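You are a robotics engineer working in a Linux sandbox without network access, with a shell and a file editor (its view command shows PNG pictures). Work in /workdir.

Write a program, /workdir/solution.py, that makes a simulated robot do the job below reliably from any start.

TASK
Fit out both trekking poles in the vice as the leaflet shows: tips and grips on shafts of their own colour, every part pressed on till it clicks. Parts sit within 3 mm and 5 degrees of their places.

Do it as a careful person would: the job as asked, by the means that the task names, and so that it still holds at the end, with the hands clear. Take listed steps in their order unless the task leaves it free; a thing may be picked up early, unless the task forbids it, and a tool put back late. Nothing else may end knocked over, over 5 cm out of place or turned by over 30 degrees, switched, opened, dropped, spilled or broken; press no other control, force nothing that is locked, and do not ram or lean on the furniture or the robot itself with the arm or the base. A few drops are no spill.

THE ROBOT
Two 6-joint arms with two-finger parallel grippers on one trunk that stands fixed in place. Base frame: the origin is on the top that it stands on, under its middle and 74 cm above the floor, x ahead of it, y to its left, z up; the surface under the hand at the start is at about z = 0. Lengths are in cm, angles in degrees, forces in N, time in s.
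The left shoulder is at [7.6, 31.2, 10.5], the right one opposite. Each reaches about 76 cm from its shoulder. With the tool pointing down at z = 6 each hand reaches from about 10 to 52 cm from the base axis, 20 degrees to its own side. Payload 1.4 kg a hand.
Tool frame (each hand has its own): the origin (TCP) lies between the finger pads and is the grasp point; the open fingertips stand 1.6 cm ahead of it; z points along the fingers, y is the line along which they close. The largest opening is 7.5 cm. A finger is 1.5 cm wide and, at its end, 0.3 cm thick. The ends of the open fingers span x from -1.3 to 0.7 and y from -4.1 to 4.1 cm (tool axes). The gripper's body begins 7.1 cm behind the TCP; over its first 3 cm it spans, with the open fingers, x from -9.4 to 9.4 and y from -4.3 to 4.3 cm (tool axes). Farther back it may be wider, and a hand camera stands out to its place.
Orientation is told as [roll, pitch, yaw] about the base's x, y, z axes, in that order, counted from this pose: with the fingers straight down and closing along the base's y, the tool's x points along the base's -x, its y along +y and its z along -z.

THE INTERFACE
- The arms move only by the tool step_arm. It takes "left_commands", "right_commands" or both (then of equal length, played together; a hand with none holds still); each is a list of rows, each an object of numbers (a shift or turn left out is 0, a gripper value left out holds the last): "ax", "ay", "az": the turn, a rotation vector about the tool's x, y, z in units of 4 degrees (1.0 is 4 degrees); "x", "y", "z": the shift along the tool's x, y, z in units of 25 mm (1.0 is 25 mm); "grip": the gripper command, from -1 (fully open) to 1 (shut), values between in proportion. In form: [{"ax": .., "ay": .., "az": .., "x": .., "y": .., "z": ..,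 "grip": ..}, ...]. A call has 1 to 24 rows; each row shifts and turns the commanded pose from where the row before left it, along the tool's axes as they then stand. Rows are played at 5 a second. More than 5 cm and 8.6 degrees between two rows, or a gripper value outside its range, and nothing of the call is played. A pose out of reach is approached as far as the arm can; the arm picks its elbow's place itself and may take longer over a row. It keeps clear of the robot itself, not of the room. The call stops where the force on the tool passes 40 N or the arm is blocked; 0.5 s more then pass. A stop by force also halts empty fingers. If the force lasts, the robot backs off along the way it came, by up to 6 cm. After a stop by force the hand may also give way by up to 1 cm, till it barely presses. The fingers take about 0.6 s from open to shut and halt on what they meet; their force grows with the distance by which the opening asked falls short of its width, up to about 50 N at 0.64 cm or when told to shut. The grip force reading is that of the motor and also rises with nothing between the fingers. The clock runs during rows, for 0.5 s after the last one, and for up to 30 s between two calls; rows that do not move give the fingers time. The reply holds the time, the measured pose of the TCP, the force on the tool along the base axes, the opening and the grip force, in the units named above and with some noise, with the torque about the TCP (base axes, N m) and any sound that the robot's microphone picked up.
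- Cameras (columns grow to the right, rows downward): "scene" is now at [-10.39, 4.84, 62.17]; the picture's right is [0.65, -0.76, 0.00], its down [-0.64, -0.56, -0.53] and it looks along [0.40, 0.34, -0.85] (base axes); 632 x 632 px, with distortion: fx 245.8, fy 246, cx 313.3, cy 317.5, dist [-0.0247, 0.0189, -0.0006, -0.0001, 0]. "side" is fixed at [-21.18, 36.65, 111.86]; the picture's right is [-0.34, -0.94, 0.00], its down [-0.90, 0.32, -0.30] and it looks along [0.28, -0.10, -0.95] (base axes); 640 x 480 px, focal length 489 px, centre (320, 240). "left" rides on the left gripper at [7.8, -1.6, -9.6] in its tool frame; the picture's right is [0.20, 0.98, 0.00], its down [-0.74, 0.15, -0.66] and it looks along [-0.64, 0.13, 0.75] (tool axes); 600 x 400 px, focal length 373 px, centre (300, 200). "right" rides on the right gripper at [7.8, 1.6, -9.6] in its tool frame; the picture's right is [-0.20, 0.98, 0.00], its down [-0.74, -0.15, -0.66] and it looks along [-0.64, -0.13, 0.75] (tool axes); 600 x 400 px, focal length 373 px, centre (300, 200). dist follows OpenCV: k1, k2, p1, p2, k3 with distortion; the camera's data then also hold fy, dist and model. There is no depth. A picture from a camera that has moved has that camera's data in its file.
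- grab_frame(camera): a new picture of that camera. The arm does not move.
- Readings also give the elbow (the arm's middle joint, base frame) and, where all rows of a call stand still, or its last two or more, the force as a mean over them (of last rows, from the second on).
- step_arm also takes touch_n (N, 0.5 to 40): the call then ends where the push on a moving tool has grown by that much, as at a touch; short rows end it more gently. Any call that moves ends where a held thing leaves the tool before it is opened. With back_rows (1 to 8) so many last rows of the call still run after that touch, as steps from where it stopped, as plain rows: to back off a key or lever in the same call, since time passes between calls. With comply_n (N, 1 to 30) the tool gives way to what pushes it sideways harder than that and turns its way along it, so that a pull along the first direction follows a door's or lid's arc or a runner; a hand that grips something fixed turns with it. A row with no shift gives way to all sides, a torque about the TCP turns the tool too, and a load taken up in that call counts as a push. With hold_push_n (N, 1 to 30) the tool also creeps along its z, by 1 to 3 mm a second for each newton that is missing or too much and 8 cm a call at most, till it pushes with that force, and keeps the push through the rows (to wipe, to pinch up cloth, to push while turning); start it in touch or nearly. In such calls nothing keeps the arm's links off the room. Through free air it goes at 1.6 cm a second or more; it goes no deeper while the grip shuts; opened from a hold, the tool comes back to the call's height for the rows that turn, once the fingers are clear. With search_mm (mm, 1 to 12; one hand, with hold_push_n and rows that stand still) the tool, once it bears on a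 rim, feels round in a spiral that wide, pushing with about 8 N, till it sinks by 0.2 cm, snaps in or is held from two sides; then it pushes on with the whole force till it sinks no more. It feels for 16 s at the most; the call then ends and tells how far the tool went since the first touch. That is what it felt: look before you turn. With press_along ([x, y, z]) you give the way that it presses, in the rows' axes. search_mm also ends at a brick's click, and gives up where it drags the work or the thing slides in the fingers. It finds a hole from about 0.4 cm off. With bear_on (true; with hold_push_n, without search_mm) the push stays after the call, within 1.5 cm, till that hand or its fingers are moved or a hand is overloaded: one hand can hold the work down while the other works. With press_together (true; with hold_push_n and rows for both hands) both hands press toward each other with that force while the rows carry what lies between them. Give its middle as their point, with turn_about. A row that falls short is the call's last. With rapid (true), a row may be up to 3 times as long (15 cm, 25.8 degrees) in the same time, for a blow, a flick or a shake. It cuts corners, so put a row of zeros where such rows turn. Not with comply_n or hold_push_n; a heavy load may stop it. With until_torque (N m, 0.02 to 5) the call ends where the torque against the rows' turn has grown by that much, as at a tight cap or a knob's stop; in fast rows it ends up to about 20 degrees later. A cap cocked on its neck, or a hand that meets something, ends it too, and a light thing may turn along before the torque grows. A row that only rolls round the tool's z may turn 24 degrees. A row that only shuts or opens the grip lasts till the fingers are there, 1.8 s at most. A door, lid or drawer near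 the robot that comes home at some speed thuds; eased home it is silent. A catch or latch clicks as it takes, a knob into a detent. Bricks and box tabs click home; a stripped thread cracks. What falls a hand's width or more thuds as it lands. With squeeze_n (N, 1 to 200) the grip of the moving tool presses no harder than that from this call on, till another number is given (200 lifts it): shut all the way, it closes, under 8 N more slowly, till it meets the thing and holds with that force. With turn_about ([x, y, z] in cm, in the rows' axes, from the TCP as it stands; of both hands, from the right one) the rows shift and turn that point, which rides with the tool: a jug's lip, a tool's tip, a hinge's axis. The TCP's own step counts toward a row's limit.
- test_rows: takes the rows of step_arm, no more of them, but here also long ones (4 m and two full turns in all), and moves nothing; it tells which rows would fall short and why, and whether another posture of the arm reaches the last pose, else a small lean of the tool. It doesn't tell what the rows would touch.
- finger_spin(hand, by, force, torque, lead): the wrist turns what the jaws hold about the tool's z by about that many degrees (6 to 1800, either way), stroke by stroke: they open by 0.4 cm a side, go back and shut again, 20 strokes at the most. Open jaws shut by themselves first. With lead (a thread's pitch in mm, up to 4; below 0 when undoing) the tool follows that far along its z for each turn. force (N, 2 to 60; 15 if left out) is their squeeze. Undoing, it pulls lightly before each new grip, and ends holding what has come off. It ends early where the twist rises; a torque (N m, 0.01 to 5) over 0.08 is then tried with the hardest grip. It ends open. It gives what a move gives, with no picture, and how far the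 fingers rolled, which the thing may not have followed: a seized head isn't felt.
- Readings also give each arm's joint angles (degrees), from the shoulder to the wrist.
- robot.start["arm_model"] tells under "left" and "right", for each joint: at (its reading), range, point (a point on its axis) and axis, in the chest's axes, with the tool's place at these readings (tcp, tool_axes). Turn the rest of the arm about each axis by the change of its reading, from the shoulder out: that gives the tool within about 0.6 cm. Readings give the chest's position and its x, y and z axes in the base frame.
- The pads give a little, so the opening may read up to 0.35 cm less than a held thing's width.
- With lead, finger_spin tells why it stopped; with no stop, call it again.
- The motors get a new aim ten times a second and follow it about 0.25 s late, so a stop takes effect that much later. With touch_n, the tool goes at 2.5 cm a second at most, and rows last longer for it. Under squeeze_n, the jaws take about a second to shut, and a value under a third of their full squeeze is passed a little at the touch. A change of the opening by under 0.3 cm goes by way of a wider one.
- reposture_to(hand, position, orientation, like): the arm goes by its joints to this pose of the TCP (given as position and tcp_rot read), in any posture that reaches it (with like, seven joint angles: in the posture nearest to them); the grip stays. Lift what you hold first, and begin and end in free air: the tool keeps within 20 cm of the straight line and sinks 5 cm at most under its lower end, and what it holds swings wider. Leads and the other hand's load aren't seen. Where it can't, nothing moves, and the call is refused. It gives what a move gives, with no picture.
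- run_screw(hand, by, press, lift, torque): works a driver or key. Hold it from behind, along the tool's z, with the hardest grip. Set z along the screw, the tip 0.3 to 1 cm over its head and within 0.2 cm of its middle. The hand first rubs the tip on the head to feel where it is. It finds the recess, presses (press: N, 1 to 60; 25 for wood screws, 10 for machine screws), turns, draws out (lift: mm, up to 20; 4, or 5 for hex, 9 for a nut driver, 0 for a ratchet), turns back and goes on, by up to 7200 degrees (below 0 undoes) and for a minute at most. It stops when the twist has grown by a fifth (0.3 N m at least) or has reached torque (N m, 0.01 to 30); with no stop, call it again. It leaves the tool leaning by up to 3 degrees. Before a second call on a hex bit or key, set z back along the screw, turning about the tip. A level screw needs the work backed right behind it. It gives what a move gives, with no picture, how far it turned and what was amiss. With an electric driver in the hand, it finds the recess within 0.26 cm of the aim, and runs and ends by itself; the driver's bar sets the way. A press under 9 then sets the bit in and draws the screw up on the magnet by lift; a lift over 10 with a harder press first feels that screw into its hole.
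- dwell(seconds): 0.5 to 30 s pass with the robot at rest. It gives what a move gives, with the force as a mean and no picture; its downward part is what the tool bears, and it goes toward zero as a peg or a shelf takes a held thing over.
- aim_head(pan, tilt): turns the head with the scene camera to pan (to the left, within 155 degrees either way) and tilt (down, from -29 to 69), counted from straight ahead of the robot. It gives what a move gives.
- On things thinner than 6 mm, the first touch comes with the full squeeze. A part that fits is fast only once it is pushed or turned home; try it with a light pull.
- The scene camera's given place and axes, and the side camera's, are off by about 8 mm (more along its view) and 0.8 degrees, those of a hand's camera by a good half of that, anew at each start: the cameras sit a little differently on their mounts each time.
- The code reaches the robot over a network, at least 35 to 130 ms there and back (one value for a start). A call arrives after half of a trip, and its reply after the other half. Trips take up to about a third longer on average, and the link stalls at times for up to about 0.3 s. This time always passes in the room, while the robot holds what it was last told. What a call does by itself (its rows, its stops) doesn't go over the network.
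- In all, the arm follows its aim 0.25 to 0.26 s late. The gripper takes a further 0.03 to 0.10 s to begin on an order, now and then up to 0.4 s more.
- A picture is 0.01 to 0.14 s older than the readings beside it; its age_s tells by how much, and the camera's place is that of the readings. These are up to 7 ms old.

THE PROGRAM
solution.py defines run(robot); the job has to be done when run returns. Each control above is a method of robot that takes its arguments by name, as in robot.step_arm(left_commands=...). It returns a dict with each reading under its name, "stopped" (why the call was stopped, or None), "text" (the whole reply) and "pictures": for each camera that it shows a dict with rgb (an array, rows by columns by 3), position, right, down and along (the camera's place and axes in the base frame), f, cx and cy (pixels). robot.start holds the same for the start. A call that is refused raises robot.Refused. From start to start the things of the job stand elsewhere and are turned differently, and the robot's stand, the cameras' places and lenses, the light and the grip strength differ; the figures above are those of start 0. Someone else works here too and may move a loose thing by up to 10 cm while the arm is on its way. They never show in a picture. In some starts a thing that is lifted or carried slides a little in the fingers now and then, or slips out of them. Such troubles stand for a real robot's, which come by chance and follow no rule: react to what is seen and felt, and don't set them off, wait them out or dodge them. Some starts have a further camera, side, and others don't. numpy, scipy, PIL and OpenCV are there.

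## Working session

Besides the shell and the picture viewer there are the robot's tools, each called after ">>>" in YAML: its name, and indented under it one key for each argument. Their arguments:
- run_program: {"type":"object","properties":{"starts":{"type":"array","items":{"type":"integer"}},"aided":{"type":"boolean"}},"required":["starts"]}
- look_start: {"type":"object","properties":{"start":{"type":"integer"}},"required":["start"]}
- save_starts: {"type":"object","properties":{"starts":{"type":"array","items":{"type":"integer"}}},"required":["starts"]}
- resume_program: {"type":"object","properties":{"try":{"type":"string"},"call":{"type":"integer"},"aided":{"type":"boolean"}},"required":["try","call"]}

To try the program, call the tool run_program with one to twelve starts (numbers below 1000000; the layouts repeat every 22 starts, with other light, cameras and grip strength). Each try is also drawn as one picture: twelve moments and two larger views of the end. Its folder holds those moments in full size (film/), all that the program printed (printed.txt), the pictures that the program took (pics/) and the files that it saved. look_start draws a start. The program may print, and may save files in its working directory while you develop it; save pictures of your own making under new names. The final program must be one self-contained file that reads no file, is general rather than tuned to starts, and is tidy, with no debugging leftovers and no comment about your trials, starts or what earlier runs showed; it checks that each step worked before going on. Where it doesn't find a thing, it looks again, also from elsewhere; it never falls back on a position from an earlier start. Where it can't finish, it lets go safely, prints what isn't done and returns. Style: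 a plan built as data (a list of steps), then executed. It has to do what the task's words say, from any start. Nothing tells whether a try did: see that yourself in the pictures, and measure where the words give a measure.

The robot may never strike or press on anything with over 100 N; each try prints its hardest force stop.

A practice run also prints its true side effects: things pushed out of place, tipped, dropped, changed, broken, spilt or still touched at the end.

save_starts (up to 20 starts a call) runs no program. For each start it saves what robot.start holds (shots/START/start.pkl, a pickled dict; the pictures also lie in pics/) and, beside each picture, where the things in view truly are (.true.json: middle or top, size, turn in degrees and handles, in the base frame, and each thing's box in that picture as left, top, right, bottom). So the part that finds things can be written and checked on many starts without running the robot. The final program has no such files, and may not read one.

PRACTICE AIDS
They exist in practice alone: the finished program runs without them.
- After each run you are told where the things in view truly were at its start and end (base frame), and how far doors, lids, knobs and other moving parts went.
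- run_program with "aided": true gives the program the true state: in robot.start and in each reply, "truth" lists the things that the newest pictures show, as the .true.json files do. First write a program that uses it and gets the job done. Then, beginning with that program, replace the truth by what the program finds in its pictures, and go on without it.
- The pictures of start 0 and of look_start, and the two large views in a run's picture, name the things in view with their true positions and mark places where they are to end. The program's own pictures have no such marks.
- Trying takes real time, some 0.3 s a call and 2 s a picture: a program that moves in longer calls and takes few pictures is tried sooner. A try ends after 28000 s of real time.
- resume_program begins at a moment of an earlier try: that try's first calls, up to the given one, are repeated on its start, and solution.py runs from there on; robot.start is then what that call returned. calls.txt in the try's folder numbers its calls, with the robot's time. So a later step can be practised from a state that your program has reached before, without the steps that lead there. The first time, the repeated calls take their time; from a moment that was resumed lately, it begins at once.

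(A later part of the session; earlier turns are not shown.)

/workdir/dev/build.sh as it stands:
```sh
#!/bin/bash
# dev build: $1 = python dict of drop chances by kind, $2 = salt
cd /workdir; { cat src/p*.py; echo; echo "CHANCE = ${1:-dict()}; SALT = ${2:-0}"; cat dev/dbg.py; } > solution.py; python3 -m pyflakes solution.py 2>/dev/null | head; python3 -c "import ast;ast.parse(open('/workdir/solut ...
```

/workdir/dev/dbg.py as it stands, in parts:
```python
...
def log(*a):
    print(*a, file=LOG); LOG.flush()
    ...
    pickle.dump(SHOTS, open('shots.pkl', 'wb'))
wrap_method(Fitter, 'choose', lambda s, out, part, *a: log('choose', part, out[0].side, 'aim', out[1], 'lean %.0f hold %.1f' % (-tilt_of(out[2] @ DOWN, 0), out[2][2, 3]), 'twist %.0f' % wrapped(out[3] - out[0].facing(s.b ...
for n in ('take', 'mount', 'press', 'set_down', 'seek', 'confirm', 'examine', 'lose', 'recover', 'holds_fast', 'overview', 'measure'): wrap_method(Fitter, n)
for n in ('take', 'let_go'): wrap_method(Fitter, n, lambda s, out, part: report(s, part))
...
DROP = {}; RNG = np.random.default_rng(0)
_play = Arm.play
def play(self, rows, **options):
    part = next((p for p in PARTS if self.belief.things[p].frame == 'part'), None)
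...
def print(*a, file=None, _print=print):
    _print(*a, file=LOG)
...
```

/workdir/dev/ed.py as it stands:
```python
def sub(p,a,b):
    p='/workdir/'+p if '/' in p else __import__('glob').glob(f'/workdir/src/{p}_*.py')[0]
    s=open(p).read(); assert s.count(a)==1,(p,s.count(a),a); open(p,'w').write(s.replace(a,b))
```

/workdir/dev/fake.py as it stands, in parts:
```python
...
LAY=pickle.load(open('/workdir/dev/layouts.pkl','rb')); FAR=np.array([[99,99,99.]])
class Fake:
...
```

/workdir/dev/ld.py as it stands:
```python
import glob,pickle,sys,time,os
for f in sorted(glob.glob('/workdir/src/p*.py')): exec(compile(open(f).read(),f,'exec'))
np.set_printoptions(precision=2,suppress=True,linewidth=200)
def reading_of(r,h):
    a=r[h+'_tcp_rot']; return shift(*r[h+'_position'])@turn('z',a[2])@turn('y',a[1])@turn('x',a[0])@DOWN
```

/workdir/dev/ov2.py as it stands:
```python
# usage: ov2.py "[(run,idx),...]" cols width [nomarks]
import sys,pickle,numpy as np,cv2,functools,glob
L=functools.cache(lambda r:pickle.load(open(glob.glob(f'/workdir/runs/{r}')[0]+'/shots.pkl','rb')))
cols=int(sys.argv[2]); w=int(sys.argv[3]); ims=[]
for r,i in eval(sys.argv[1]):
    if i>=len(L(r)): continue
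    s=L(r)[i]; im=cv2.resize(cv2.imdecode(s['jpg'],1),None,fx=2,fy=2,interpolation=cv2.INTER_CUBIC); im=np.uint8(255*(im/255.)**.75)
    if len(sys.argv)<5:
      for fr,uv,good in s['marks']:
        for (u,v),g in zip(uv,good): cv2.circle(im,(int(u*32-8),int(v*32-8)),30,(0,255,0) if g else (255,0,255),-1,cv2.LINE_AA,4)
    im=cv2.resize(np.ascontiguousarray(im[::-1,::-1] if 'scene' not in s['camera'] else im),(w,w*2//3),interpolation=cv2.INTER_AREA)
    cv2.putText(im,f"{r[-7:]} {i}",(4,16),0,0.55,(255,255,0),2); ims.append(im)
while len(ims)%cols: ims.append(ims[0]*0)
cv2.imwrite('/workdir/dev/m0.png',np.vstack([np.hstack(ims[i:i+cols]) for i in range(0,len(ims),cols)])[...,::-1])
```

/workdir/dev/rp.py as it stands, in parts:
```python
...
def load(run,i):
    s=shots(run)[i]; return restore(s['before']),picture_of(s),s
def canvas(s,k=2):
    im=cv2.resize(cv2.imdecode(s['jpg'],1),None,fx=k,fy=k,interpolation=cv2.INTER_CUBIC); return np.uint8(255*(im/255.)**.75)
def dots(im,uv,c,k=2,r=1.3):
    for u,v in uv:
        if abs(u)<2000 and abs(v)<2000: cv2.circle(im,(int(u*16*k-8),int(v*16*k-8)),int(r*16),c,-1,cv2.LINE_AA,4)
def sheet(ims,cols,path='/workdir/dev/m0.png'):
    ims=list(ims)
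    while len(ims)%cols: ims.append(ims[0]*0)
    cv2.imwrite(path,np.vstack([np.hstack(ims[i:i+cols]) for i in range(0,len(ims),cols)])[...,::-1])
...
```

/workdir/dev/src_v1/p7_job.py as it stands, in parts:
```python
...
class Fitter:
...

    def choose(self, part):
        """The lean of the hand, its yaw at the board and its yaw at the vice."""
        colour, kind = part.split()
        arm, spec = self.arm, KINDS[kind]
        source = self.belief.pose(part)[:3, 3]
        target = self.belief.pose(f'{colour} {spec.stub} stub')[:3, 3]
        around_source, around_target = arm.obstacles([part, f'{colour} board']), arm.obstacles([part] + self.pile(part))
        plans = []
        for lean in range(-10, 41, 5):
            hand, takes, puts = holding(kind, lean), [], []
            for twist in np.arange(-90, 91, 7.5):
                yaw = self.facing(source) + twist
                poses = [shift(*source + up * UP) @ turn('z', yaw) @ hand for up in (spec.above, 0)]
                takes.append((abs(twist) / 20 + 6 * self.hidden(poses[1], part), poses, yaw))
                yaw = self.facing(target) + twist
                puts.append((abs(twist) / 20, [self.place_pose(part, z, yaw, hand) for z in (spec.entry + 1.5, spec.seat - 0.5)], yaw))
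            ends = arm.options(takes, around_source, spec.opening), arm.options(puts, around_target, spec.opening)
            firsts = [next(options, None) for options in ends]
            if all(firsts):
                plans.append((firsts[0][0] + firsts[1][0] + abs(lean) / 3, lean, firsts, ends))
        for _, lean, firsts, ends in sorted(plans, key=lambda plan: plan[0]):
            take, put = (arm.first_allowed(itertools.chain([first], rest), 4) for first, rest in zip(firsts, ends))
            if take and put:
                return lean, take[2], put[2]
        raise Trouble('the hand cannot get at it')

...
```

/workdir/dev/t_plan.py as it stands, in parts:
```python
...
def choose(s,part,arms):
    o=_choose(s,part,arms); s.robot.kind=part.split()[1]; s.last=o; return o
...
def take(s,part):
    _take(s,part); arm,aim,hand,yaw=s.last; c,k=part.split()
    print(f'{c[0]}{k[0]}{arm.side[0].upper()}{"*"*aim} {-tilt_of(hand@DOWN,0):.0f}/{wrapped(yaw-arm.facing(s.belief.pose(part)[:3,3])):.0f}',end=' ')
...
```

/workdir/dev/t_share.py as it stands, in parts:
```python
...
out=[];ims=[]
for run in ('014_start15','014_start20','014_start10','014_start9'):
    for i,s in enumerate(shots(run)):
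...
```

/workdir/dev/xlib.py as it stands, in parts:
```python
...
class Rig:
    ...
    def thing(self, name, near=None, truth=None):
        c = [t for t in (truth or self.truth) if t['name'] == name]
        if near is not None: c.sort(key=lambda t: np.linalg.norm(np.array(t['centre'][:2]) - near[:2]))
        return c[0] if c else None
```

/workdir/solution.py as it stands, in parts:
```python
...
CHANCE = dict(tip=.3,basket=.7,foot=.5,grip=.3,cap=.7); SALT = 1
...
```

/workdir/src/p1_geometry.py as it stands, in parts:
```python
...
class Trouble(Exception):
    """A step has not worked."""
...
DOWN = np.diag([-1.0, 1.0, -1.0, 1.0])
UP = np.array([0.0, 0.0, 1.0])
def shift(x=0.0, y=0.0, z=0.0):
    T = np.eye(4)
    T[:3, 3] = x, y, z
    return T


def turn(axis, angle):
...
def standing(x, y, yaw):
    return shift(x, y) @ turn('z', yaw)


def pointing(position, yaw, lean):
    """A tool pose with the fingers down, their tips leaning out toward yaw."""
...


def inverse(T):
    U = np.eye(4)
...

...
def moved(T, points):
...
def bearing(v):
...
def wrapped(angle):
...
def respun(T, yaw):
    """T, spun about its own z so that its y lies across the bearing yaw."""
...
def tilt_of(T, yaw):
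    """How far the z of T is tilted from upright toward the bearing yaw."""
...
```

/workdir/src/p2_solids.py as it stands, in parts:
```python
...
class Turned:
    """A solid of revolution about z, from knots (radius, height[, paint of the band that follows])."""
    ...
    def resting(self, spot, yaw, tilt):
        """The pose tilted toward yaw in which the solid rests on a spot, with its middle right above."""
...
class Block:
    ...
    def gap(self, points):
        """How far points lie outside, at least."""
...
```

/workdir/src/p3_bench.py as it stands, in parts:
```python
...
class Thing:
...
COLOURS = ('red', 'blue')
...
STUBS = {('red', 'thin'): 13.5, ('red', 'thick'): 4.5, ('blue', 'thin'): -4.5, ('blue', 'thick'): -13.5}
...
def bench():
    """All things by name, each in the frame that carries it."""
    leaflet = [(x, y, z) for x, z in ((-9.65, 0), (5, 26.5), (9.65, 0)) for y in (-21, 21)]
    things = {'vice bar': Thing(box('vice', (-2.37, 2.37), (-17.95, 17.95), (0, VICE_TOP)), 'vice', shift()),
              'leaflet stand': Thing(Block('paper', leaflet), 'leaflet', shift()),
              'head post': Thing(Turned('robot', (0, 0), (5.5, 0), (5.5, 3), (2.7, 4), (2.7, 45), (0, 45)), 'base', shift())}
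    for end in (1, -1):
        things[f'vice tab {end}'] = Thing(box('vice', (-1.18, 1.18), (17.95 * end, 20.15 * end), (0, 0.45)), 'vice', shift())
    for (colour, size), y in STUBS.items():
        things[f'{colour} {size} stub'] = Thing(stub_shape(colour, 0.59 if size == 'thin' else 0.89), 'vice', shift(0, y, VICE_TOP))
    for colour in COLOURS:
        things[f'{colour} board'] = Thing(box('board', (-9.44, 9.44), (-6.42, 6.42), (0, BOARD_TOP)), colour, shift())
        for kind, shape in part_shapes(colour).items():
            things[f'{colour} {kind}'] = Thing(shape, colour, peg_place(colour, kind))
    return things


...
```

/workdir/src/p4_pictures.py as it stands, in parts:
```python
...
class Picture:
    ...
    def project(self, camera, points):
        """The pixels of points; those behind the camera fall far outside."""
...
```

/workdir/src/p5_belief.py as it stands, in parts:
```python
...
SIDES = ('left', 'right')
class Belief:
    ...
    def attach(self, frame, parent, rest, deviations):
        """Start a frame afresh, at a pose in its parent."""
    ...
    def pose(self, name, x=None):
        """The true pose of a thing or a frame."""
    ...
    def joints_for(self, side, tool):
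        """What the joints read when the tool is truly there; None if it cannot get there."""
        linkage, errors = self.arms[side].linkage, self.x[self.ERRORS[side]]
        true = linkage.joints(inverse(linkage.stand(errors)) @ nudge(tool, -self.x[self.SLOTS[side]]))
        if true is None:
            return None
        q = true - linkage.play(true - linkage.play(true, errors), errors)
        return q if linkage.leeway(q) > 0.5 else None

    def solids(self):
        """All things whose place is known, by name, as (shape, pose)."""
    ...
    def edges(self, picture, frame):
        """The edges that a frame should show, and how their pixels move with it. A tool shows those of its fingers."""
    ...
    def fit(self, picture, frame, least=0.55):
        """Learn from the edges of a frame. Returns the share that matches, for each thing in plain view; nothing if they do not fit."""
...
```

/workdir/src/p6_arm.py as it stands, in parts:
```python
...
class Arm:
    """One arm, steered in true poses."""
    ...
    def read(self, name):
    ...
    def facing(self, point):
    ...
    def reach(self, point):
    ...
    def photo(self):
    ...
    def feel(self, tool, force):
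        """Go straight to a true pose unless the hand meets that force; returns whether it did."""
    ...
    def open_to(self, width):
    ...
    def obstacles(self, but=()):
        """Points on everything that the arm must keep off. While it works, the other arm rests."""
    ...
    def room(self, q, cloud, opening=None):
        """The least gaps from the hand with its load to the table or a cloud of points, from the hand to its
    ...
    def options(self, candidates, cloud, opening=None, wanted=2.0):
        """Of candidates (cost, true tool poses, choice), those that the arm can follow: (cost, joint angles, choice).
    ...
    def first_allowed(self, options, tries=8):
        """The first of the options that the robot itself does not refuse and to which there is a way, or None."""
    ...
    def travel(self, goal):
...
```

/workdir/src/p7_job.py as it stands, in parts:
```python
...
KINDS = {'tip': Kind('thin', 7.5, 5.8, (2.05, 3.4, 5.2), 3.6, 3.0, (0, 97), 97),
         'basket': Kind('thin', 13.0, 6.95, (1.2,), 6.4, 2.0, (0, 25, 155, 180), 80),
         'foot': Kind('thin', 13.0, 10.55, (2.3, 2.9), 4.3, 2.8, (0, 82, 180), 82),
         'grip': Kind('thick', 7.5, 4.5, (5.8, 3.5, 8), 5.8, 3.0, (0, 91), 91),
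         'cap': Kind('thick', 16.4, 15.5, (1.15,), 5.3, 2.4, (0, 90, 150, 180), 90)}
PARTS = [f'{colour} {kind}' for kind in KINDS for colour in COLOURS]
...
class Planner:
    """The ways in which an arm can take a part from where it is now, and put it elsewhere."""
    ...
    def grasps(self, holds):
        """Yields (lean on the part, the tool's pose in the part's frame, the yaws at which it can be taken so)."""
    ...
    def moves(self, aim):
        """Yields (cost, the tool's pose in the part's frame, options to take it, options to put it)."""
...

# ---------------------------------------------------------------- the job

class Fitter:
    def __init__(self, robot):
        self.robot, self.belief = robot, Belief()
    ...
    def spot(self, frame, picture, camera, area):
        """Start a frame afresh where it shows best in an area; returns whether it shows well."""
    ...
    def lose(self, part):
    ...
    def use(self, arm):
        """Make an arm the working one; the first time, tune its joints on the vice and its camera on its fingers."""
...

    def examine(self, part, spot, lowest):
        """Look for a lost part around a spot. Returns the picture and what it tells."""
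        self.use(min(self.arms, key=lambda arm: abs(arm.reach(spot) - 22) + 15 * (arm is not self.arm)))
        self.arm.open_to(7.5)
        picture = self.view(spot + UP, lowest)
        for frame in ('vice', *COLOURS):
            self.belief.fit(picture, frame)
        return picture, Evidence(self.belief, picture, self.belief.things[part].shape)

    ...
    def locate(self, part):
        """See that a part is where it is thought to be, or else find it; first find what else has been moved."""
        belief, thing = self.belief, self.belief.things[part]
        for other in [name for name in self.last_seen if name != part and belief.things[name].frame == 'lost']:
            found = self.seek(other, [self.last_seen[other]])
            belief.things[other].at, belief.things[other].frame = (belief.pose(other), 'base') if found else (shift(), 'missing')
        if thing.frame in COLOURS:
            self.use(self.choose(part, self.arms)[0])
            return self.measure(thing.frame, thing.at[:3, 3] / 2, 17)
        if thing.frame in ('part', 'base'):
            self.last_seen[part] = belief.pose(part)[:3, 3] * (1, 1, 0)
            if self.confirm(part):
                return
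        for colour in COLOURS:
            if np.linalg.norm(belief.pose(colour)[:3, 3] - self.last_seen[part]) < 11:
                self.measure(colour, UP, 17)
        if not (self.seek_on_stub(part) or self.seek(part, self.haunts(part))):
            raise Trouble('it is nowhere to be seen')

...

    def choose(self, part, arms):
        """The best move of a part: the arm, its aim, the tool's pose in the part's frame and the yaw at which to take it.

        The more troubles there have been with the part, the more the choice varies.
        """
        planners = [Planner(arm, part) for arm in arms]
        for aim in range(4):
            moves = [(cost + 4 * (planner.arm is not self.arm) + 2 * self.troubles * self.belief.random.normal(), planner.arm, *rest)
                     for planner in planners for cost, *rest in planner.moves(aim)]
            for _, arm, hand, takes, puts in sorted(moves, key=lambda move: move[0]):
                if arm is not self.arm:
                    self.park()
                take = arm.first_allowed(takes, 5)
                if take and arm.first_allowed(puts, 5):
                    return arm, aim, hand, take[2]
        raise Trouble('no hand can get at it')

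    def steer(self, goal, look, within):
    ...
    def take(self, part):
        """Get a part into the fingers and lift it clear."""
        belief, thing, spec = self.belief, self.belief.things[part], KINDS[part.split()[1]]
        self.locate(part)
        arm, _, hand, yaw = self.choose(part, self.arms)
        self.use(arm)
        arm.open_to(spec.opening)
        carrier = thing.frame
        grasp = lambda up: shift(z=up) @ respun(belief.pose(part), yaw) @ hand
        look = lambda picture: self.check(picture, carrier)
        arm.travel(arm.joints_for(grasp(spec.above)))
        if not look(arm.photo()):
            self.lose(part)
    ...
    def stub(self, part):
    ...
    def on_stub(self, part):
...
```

```bash
cd /workdir && export OMP_NUM_THREADS=1 && python3 dev/ov2.py "[('016_start30',i) for i in (22,24,25)]" 3 600 nomarks; cat > dev/t_pl.py <<'E'
exec(open('/workdir/dev/rp.py').read())
run,i,part=sys.argv[1],int(sys.argv[2]),sys.argv[3]
B,p,s=load(run,i); print(B.pose(part).round(2))
for side in SIDES:
    arm=B.arms[side]; arm.resting=arm.q
for side in SIDES:
    arm=B.arms[side]; P=Planner(arm,part)
    for lean,hand,yaws in P.grasps(P.spec.holds[:3:2]):
        for yaw in yaws:
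            tool=respun(P.source,yaw)@hand; q=arm.joints_for(tool)
            if lean%15==0: print(side,lean,'%.1f yaw %.0f'%(hand[2,3],yaw),None if q is None else (q.round(),arm.room(q,P.around_source,P.spec.opening)))
E
python3 dev/t_pl.py 016_start30 27 'blue tip' | awk '!/None/' | head -30
```

```text
[[ 0.   -1.    0.03  7.08]
 [-0.11  0.03  0.99 -4.49]
 [-0.99 -0.   -0.11  1.26]
 [ 0.    0.    0.    1.  ]]
left -120 1.8 yaw 268 (array([90., 46., 70., 84., 91., -2.]), array([-0.14,  5.  , -0.35]))
left -105 2.1 yaw 268 (array([89., 31., 89., 65., 90., -2.]), array([-0.15,  5.  , -0.21]))
left -90 2.3 yaw 268 (array([ 89.,  17., 107.,  46.,  89.,  -2.]), array([-0.14,  5.  ,  0.04]))
left -75 2.5 yaw 268 (array([ 88.,   4., 124.,  27.,  88.,  -2.]), array([-0.23,  5.  ,  0.37]))
left -60 2.7 yaw 268 (array([ 88.,  -7., 140.,   7.,  87.,  -2.]), array([-0.24,  5.  ,  1.89]))
left -120 4.9 yaw 268 (array([89., 39., 83., 78., 91., -2.]), array([-0.46,  5.  , -0.25]))
left -105 5.2 yaw 268 (array([ 89.,  25., 100.,  61.,  90.,  -2.]), array([-0.19,  5.  , -0.07]))
left -90 5.4 yaw 268 (array([ 89.,  11., 116.,  44.,  89.,  -2.]), array([-0.04,  5.  ,  0.24]))
left -75 5.6 yaw 268 (array([ 88.,  -3., 131.,  27.,  88.,  -2.]), array([-0.24,  5.  ,  0.76]))
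left -60 5.8 yaw 268 (array([ 87., -15., 146.,   9.,  87.,  -2.]), array([-0.29,  5.  ,  3.5 ]))
right 75 2.0 yaw 88 (array([89., 34., 91., 74., 89.,  0.]), array([-2.12,  5.  , -3.17]))
right 90 1.8 yaw 88 (array([ 89.,  19., 106.,  58.,  89.,   1.]), array([-1.18,  5.  ,  0.33]))
right 105 1.6 yaw 88 (array([ 89.,   5., 121.,  41.,  89.,   1.]), array([-0.15,  5.  ,  0.34]))
right 120 1.4 yaw 88 (array([ 89.,  -8., 136.,  25.,  90.,   2.]), array([-0.22,  5.  ,  1.72]))
right 135 1.2 yaw 88 (array([ 90., -21., 152.,   7.,  90.,   2.]), array([-0.22,  3.7 ,  5.62]))
right 75 5.2 yaw 88 (array([89., 41., 79., 79., 89.,  0.]), array([-2.18,  5.  , -3.43]))
right 90 4.9 yaw 88 (array([89., 26., 97., 60., 89.,  1.]), array([-2.11,  5.  , -1.9 ]))
right 105 4.7 yaw 88 (array([ 89.,  12., 114.,  42.,  89.,   1.]), array([-0.16,  5.  ,  0.35]))
right 120 4.5 yaw 88 (array([ 89.,  -1., 130.,  24.,  90.,   1.]), array([-0.12,  5.  ,  0.5 ]))
right 135 4.3 yaw 88 (array([ 90., -12., 146.,   4.,  90.,   2.]), array([-0.11,  5.  ,  3.74]))
```

View /workdir/dev/m0.png

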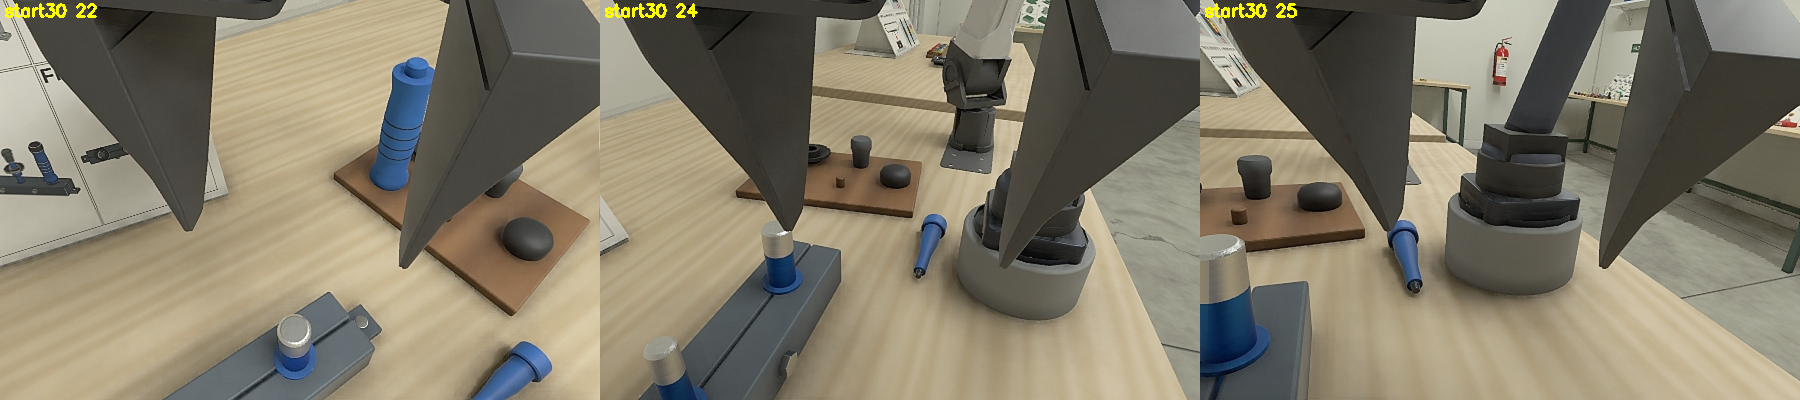

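```bash
cd /workdir && export OMP_NUM_THREADS=1 && cat > dev/t_post.py <<'E'
exec(open('/workdir/dev/rp.py').read())
ims=[]
post=Turned('robot',(0,0),(4.4,0),(4.4,5),(3.7,5.1),(3.7,6.6),(2.7,6.7),(2.7,11),(2.2,11.1),(2.2,45),(0,45))
for run,i in (('016_start30',24),('016_start30',25),('014_start15',59),('014_start15',55)):
    B,p,s=load(run,i); B.fit(p,'vice'); cam=B.pose(p.camera); im=canvas(s,1)
    T=shift(*eval(sys.argv[1])); pts,_=post.edges(moved(inverse(T),cam[:3,3]),0.3); dots(im,p.project(cam,moved(T,pts)),(0,255,0),1,1); ims.append(cv2.resize(im[::-1,::-1][:,250:],None,fx=1.3,fy=1.3))
sheet(ims,4)
E
python3 dev/t_post.py "(0,0,0)"
```

```text
(no output)
```

View /workdir/dev/m0.png

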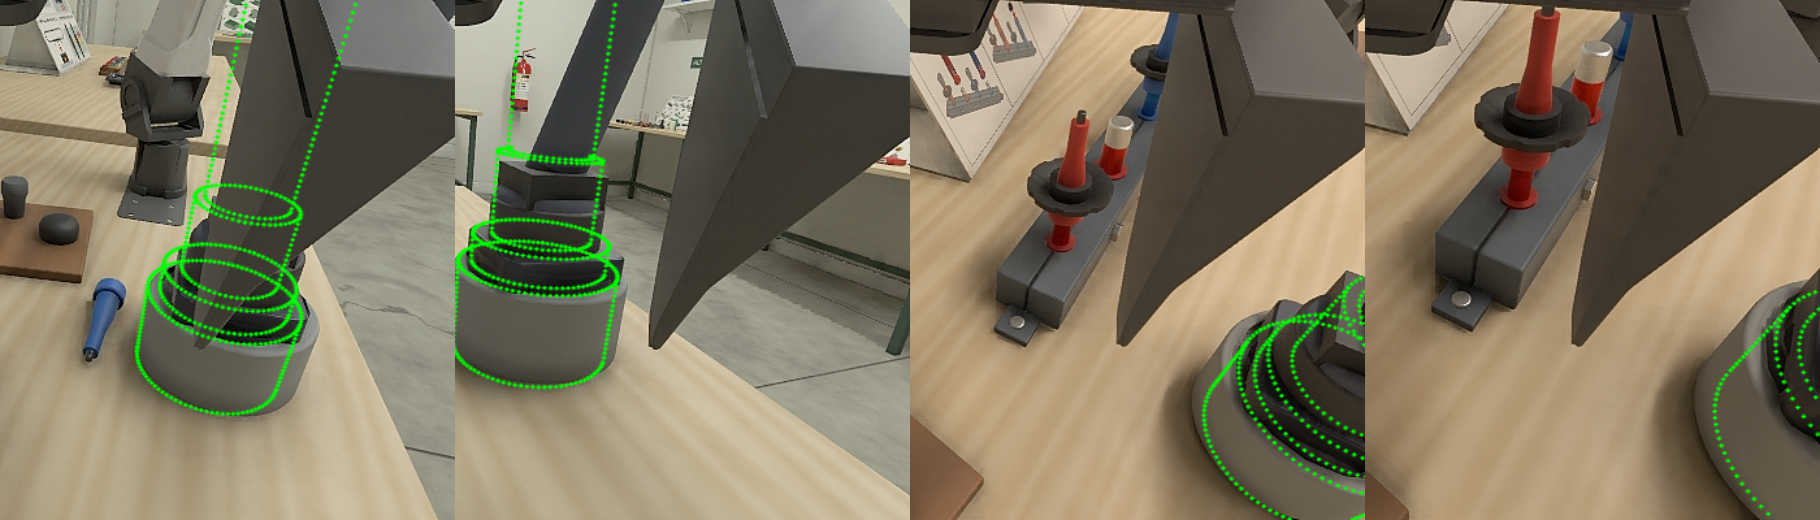

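```bash
cd /workdir && export OMP_NUM_THREADS=1 && python3 - <<'E'
exec(open('dev/ed.py').read())
sub('p3',"""              'head post': Thing(Turned('robot', (0, 0), (5.5, 0), (5.5, 3), (2.7, 4), (2.7, 45), (0, 45)), 'base', shift())}
""","""              'neck': Thing(Turned('robot', (0, 0), (4.8, 0), (4.8, 5), (3, 7.5), (3, 10.6), (0, 10.6)), 'base', shift()),
              'mast': Thing(Turned('robot', (0, 0), (2.2, 0), (2.2, 40), (0, 40)), 'base', shift(z=10) @ turn('y', -14))}
""")
sub('p7','''

# ---------------------------------------------------------------- the job
''','''
    def shoves(self):
        """Options to push the part into the open with shut fingers, by the tool's pose behind it and the stroke."""
        arm, points, others, candidates = self.arm, moved(self.source, self.shape.cloud), cKDTree(self.around_source), []
        for heading in range(0, 360, 20):
            way = turn('z', heading)[:3, 0]
            gaps = [others.query(points + way * distance)[0].min() for distance in (0, 2, 4, 6)]
            if min(gaps) > min(gaps[0] - 0.3, 1):
                behind = np.r_[(self.middle + way * (((points - self.middle) @ way).min() - 1.3))[:2], self.floor + 0.6]
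                cost = 3 * max(0, 6 - gaps[-1]) + abs(arm.reach(self.middle + 6 * way) - 28) / 2
                for twist, lean in itertools.product(range(-90, 91, 30), (0, 20, 40)):
                    tool = pointing(behind, arm.facing(behind) + twist, lean) @ shift(z=-1.6)
                    candidates.append((cost + abs(twist) / 60, [shift(z=4) @ tool, tool, shift(*7 * way) @ tool], (tool, 7 * way)))
        return arm.options(candidates, self.around_source, 0.1)


# ---------------------------------------------------------------- the job
''')
sub('p7','''        """The best move of a part: the arm, its aim, the tool's pose in the part's frame and the yaw at which to take it.

        The more troubles there have been with the part, the more the choice varies.
        """
        planners = [Planner(arm, part) for arm in arms]
''','''        """The best move of a part: the arm, the tool's pose in the part's frame and the yaw at which to take it.

        The more troubles there have been with the part, the more the choice varies.
        """
        planners = [Planner(arm, part) for arm in self.arms]
''')
sub('p7','def choose(self, part, arms):','def choose(self, part):')
sub('p7','self.use(self.choose(part, self.arms)[0])','self.use(self.choose(part)[0])')
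sub('p7','arm, _, hand, yaw = self.choose(part, self.arms)','arm, hand, yaw = self.choose(part)')
sub('p7','''                    return arm, aim, hand, take[2]
        raise Trouble('no hand can get at it')
''','''                    return arm, hand, take[2]
        if self.belief.things[part].frame == 'part' and not self.on_stub(part):
            self.shove(part)
        raise Trouble('no hand could get at it')

    def shove(self, part):
        """Push a loose part out of a tight spot."""
        for arm in sorted(self.arms, key=lambda arm: arm.reach(self.belief.pose(part)[:3, 3])):
            self.use(arm)
            found = arm.first_allowed(Planner(arm, part).shoves())
            if found:
                _, path, (tool, stroke) = found
                arm.open_to(0)
                arm.travel(path[0])
                for frame in ('part', 'vice', *COLOURS):
                    self.belief.fit(arm.photo(), frame)
                if not arm.feel(tool, 8):
                    arm.feel(shift(*stroke) @ tool, 10)
                break
        self.lose(part)
''')
sub('dev/dbg.py',"""log('choose', part, out[0].side, 'aim', out[1], 'lean %.0f hold %.1f' % (-tilt_of(out[2] @ DOWN, 0), out[2][2, 3]), 'twist %.0f' % wrapped(out[3] -""",
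"""log('choose', part, out[0].side, 'lean %.0f hold %.1f' % (-tilt_of(out[1] @ DOWN, 0), out[1][2, 3]), 'twist %.0f' % wrapped(out[2] -""")
sub('dev/dbg.py',"'holds_fast', 'overview',","'holds_fast', 'shove', 'overview',")
E
sed -n 1,40p dev/t_plan.py; cat dev/fake.py | head -40
```

```text
exec(open('/workdir/dev/fake.py').read())
Belief.fit=lambda s,p,fr,*a:{n:1 for n,t in s.things.items() if t.frame==fr}; Arm.photo=lambda s:None
def who(s,q):
    B=s.belief; F=B.links(s.side,q); hand=s.body.finger_solids(F['tool'],s.opening)+[(b,F['tool']) for b in s.body.hand]+[(b,F[n]) for n,b in s.body.links.items()]+([(s.load,F['tool']@B.rests['part'][1])] if s.load else [])
    return min((round(float(b.gap(moved(inverse(T)@B.pose(nm),t.shape.cloud)).min()),1),'ffffffrmscUFL'[i],nm) for i,(b,T) in enumerate(hand) for nm,t in B.things.items() if t.frame!='part'),round(float(s.room(q,FAR)[1]),1)
_route=Arm.route
def route(s,a,b):
    o=_route(s,a,b)
    if o is None: print('[no way]',end=' ')
    else: s.robot.tops.append(max(s.linkage.links(q)[-1][2,3] for q in o))
    return o
Arm.route=route
_choose=Fitter.choose
def choose(s,part,arms):
    o=_choose(s,part,arms); s.robot.kind=part.split()[1]; s.last=o; return o
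Fitter.choose=choose
_take=Fitter.take
def take(s,part):
    _take(s,part); arm,aim,hand,yaw=s.last; c,k=part.split()
    print(f'{c[0]}{k[0]}{arm.side[0].upper()}{"*"*aim} {-tilt_of(hand@DOWN,0):.0f}/{wrapped(yaw-arm.facing(s.belief.pose(part)[:3,3])):.0f}',end=' ')
Fitter.take=take
_mount=Fitter.mount
def mount(s,part,way):
    print('>%.0f%s'%(way[0]-s.arm.facing(s.stub(part)),'s' if way[2] else ''),end=' '); _mount(s,part,way)
Fitter.mount=mount
def start(n):
    R=Fake(n); f=R.f=Fitter(R); off=shift(*np.random.default_rng(n).normal(0,.4,2))
    def survey(*a):
        for k in('vice','red','blue','leaflet'): f.belief.attach(k,'base',off@standing(*LAY[n][k]),np.zeros(6))
        return True
    f.survey=survey; return R,f
if __name__=='__main__':
  for n in eval(sys.argv[1]):
    R,f=start(n); t0=time.time(); print(n,end=': '); 
    try:
        for name,step,*a in PLAN: step(f,*a)
    except (Trouble,SystemExit) as t: print('TROUBLE',t,end=' ')
    print(f'| {R.tests}/{R.refused} own {R.worst:.1f} top {max(R.tops):.0f} {time.time()-t0:.0f}s',flush=True)
# kinematic stand-in for the robot: no pictures, the belief is told the layout
exec(open('/workdir/dev/ld.py').read())
from scipy.spatial.transform import Rotation
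LAY=pickle.load(open('/workdir/dev/layouts.pkl','rb')); FAR=np.array([[99,99,99.]])
class Fake:
    class Refused(Exception): pass
    def __init__(s,n):
        s.start=pickle.load(open(f'/workdir/shots/{n}/start.pkl','rb')); s.r=dict(s.start); s.tests=0; s.refused=0; s.worst=9; s.calls=0; s.tops=[]
    def poses(s,kw):
        h='left' if 'left_commands' in kw else 'right'; T=reading_of(s.r,h); out=[]; w=s.r[h+'_gripper_width']
        for row in kw[h+'_commands']:
            T=T@nudge(shift(),np.array([row.get(k,0) for k in('x','y','z','ax','ay','az')])*spread(2.5,2.5,2.5,4,4,4)); out.append(T)
            if 'grip' in row: w=3.75*(1-row['grip']) or {'tip':1.6,'basket':5,'foot':2.5,'grip':3.1,'cap':3.5}[s.kind]
        return h,out,w
    def step_arm(s,**kw):
        h,P,w=s.poses(kw); T=P[-1]; a=Rotation.from_matrix((T@DOWN)[:3,:3]).as_euler('xyz',degrees=True); s.calls+=1; arm=s.f.belief.arms[h]
        for U in P[::2]: s.worst=min(s.worst,arm.room(arm.linkage.joints(U),FAR)[1])
        s.r=dict(s.r,stopped=None,heard='snap' if 'touch_n' in kw else None,**{h+'_position':T[:3,3],h+'_tcp_rot':a,h+'_gripper_width':w}); return s.r
    def test_rows(s,**kw):
        h,P,w=s.poses(kw); arm=s.f.belief.arms[h]; s.tests+=1
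        bad=any(arm.linkage.leeway(arm.linkage.joints(T))<0 or arm.room(arm.linkage.joints(T),FAR)[1]<0.8 for T in P[-4:]); s.refused+=bad
        return {'text':'short' if bad else 'ok'}
```

```bash
cd /workdir && export OMP_NUM_THREADS=1 && cat > dev/t_stray.py <<'E'
exec(open('/workdir/dev/fake.py').read())
rng=np.random.default_rng(int(sys.argv[1])); out=[]
t0=time.time()
while time.time()-t0<500:
    n=int(rng.integers(22)); R=Fake(n); f=R.f=Fitter(R); B=f.belief
    for k in('vice','red','blue','leaflet'): B.attach(k,'base',standing(*LAY[n][k]),np.zeros(6))
    for arm in f.arms:
        cloud=arm.obstacles(); poses=[standing(*arm.linkage.base[:2],yaw*arm.linkage.sign)@pointing((19,0,22),0,15) for yaw in (55,40,25,10,0)]
        arm.q=arm.resting=max(map(arm.linkage.joints,poses),key=lambda q:min(4,*arm.room(q,cloud)[::2]))
    k=int(rng.integers(10)); part=PARTS[k]
    for p in PARTS[:k]:
        c,kind=p.split(); B.things[p].frame,B.things[p].at='vice',shift(0,STUBS[c,KINDS[kind].stub],KINDS[kind].seat)
    src=B.pose(part)[:3,3]; stub=f.stub(part); th=B.things[part]; th.frame='lost'; sol=B.solids(); spec=KINDS[part.split()[1]]
    blocks=[(s,T) for s,T in sol.values() if isinstance(s,Block)]+[(a.body.socket,shift()) for a in f.arms]+[(a.body.plate,shift()) for a in f.arms]; tree=cKDTree(np.concatenate([moved(T,s.cloud) for s,T in sol.values() if not isinstance(s,Block)]+[moved(shift(*a.linkage.base),a.body.column.cloud) for a in f.arms]))
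    while True:
        spot=src+(stub-src)*rng.random()**2+rng.normal(0,6,3); spot[2]=0
        for c in COLOURS:
            if (abs(moved(inverse(B.pose(c)),spot))[:2]<(9,6)).all(): spot[2]=1
        tilt=rng.choice([t for t in spec.rests if t not in (25,155,150)]); T=th.shape.resting(spot+0.02*UP,rng.uniform(0,360),tilt); pts=moved(T,th.shape.cloud)
        if spot[0]>-7 and abs(spot[1]-LAY[n]['vice'][1])<60 and min(s.gap(moved(inverse(U),pts)).min() for s,U in blocks)>0 and tree.query(pts)[0].min()>0.5: break
    B.attach('part','base',T,np.zeros(6)); th.frame,th.at='part',shift()
    res='NONE'; P=[Planner(a,part) for a in f.arms]; t1=time.time()
    for aim in range(4):
        if any(True for p in P for m in p.moves(aim)): res=f'aim{aim}'; break
    else:
        if any(next(p.shoves(),None) for p in P): res='shove'
    print(res,part.split()[1],tilt,n,part.split()[0],spot.round(1),'%.0f'%bearing(T[:3,2]),'%.0fs'%(time.time()-t1),flush=True)
E
(python3 dev/t_stray.py 1 > /tmp/s1.txt 2>&1 & python3 dev/t_stray.py 2 > /tmp/s2.txt 2>&1; wait); cat /tmp/s[12].txt | awk '{print $2,$3,$1}' | sort | uniq -c | awk '{k=$2" "$3; a[k]=a[k]" "$4":"$1} END{for(k in a) print k,a[k]}' | sort; grep -hE "NONE|Error" /tmp/s[12].txt | head -30
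```

```text
basket 0  aim0:24 shove:1
basket 180  aim2:21 aim3:5
cap 0  aim0:8 aim1:1
cap 180  aim2:11 aim3:1
cap 90  NONE:1 aim1:3 aim2:8 shove:1
foot 0  NONE:1 aim0:11
foot 180  aim2:11 aim3:1
foot 82  NONE:1 aim1:5 aim2:6 shove:1
grip 0  aim0:18
grip 91  aim1:11 aim2:2
tip 0  NONE:1 aim0:15 aim1:2
tip 97  NONE:1 aim1:1 aim2:11 shove:2
NONE tip 97 20 red [24.9  3.3  1. ] 90 6s
NONE cap 90 18 blue [ 12.1 -27.    0. ] -179 3s
NONE foot 0 18 blue [ 12.  -23.3   0. ] 0 52s
NONE foot 82 12 red [11.9 37.   0. ] -103 4s
NONE tip 0 6 blue [ 11.3 -34.1   0. ] 0 50s
```

```bash
cd /workdir && export OMP_NUM_THREADS=1 && python3 - <<'E'
exec(open('dev/ed.py').read())
sub('p7','''        if self.belief.things[part].frame == 'part' and not self.on_stub(part):
            self.shove(part)
        raise Trouble('no hand could get at it')
''','''        return None
''')
sub('p7','''        """The best move of a part: the arm, the tool's pose in the part's frame and the yaw at which to take it.
''','''        """The best move of a part, if any: the arm, the tool's pose in the part's frame and the yaw at which to take it.
''')
sub('p7','''            self.use(self.choose(part)[0])
''','''            move = self.choose(part)
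            self.use(move[0] if move else self.nearest(belief.pose(part)[:3, 3]))
''')
sub('p7','''        self.use(min(self.arms, key=lambda arm: abs(arm.reach(spot) - 22) + 15 * (arm is not self.arm)))
''','''        self.use(self.nearest(spot))
''')
sub('p7','''    def examine(self, part, spot, lowest):''','''    def nearest(self, spot):
        """The arm that looks at a spot most easily."""
        return min(self.arms, key=lambda arm: abs(arm.reach(spot) - 22) + 15 * (arm is not self.arm))

    def examine(self, part, spot, lowest):''')
sub('p7','''        arm, hand, yaw = self.choose(part)
''','''        move = self.choose(part)
        if not move:
            if thing.frame == 'part' and not self.on_stub(part):
                self.shove(part)
            raise Trouble('no hand could get at it')
        arm, hand, yaw = move
''')
sub('p7','''                for frame in ('part', 'vice', *COLOURS):
                    self.belief.fit(arm.photo(), frame)
''','''                self.belief.fit(arm.photo(), 'part')
''')
sub('dev/dbg.py',"lambda s, out, part, *a: log('choose'","lambda s, out, part, *a: out and log('choose'")
sub('dev/dbg.py',"_play = Arm.play\n","""_choose = Fitter.choose; SHOVED = set()
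def choose(self, part):
    if self.belief.things[part].frame == 'part' and not self.on_stub(part) and part not in SHOVED and self.belief.things[part].shape.top < (7 if self.belief.pose(part)[2, 2] > .9 else 99):
        SHOVED.add(part)
        if RNG.random() < CHANCE.get('shove', 0): log('INJECTED no hand'); return None
    return _choose(self, part)
Fitter.choose = choose
_locate = Fitter.locate
def locate(self, part):
    _locate(self, part); frame = self.belief.things[part].frame
    if frame in COLOURS and part not in SHOVED and RNG.random() < CHANCE.get('board', 0):
        SHOVED.add(part); a = RNG.uniform(0, 7); d = RNG.uniform(3, 10); T = shift(d * math.cos(a), d * math.sin(a)) @ self.belief.rests[frame][1] @ turn('z', RNG.uniform(-20, 20))
        pts = moved(inverse(self.belief.pose('vice')) @ T, self.belief.things[f'{frame} board'].shape.cloud)
        if np.abs(pts[:, 1]).min() > 20: log('INJECTED board shift', frame, T[:2, 3] - self.belief.rests[frame][1][:2, 3]); self.belief.rests[frame] = 'base', T
Fitter.locate = locate
_play = Arm.play
""")
E
dev/build.sh "dict(tip=.4,basket=.4,foot=.5,grip=.2,cap=.4,shove=.6,board=.15)" 2
```

```text
(no output)
```

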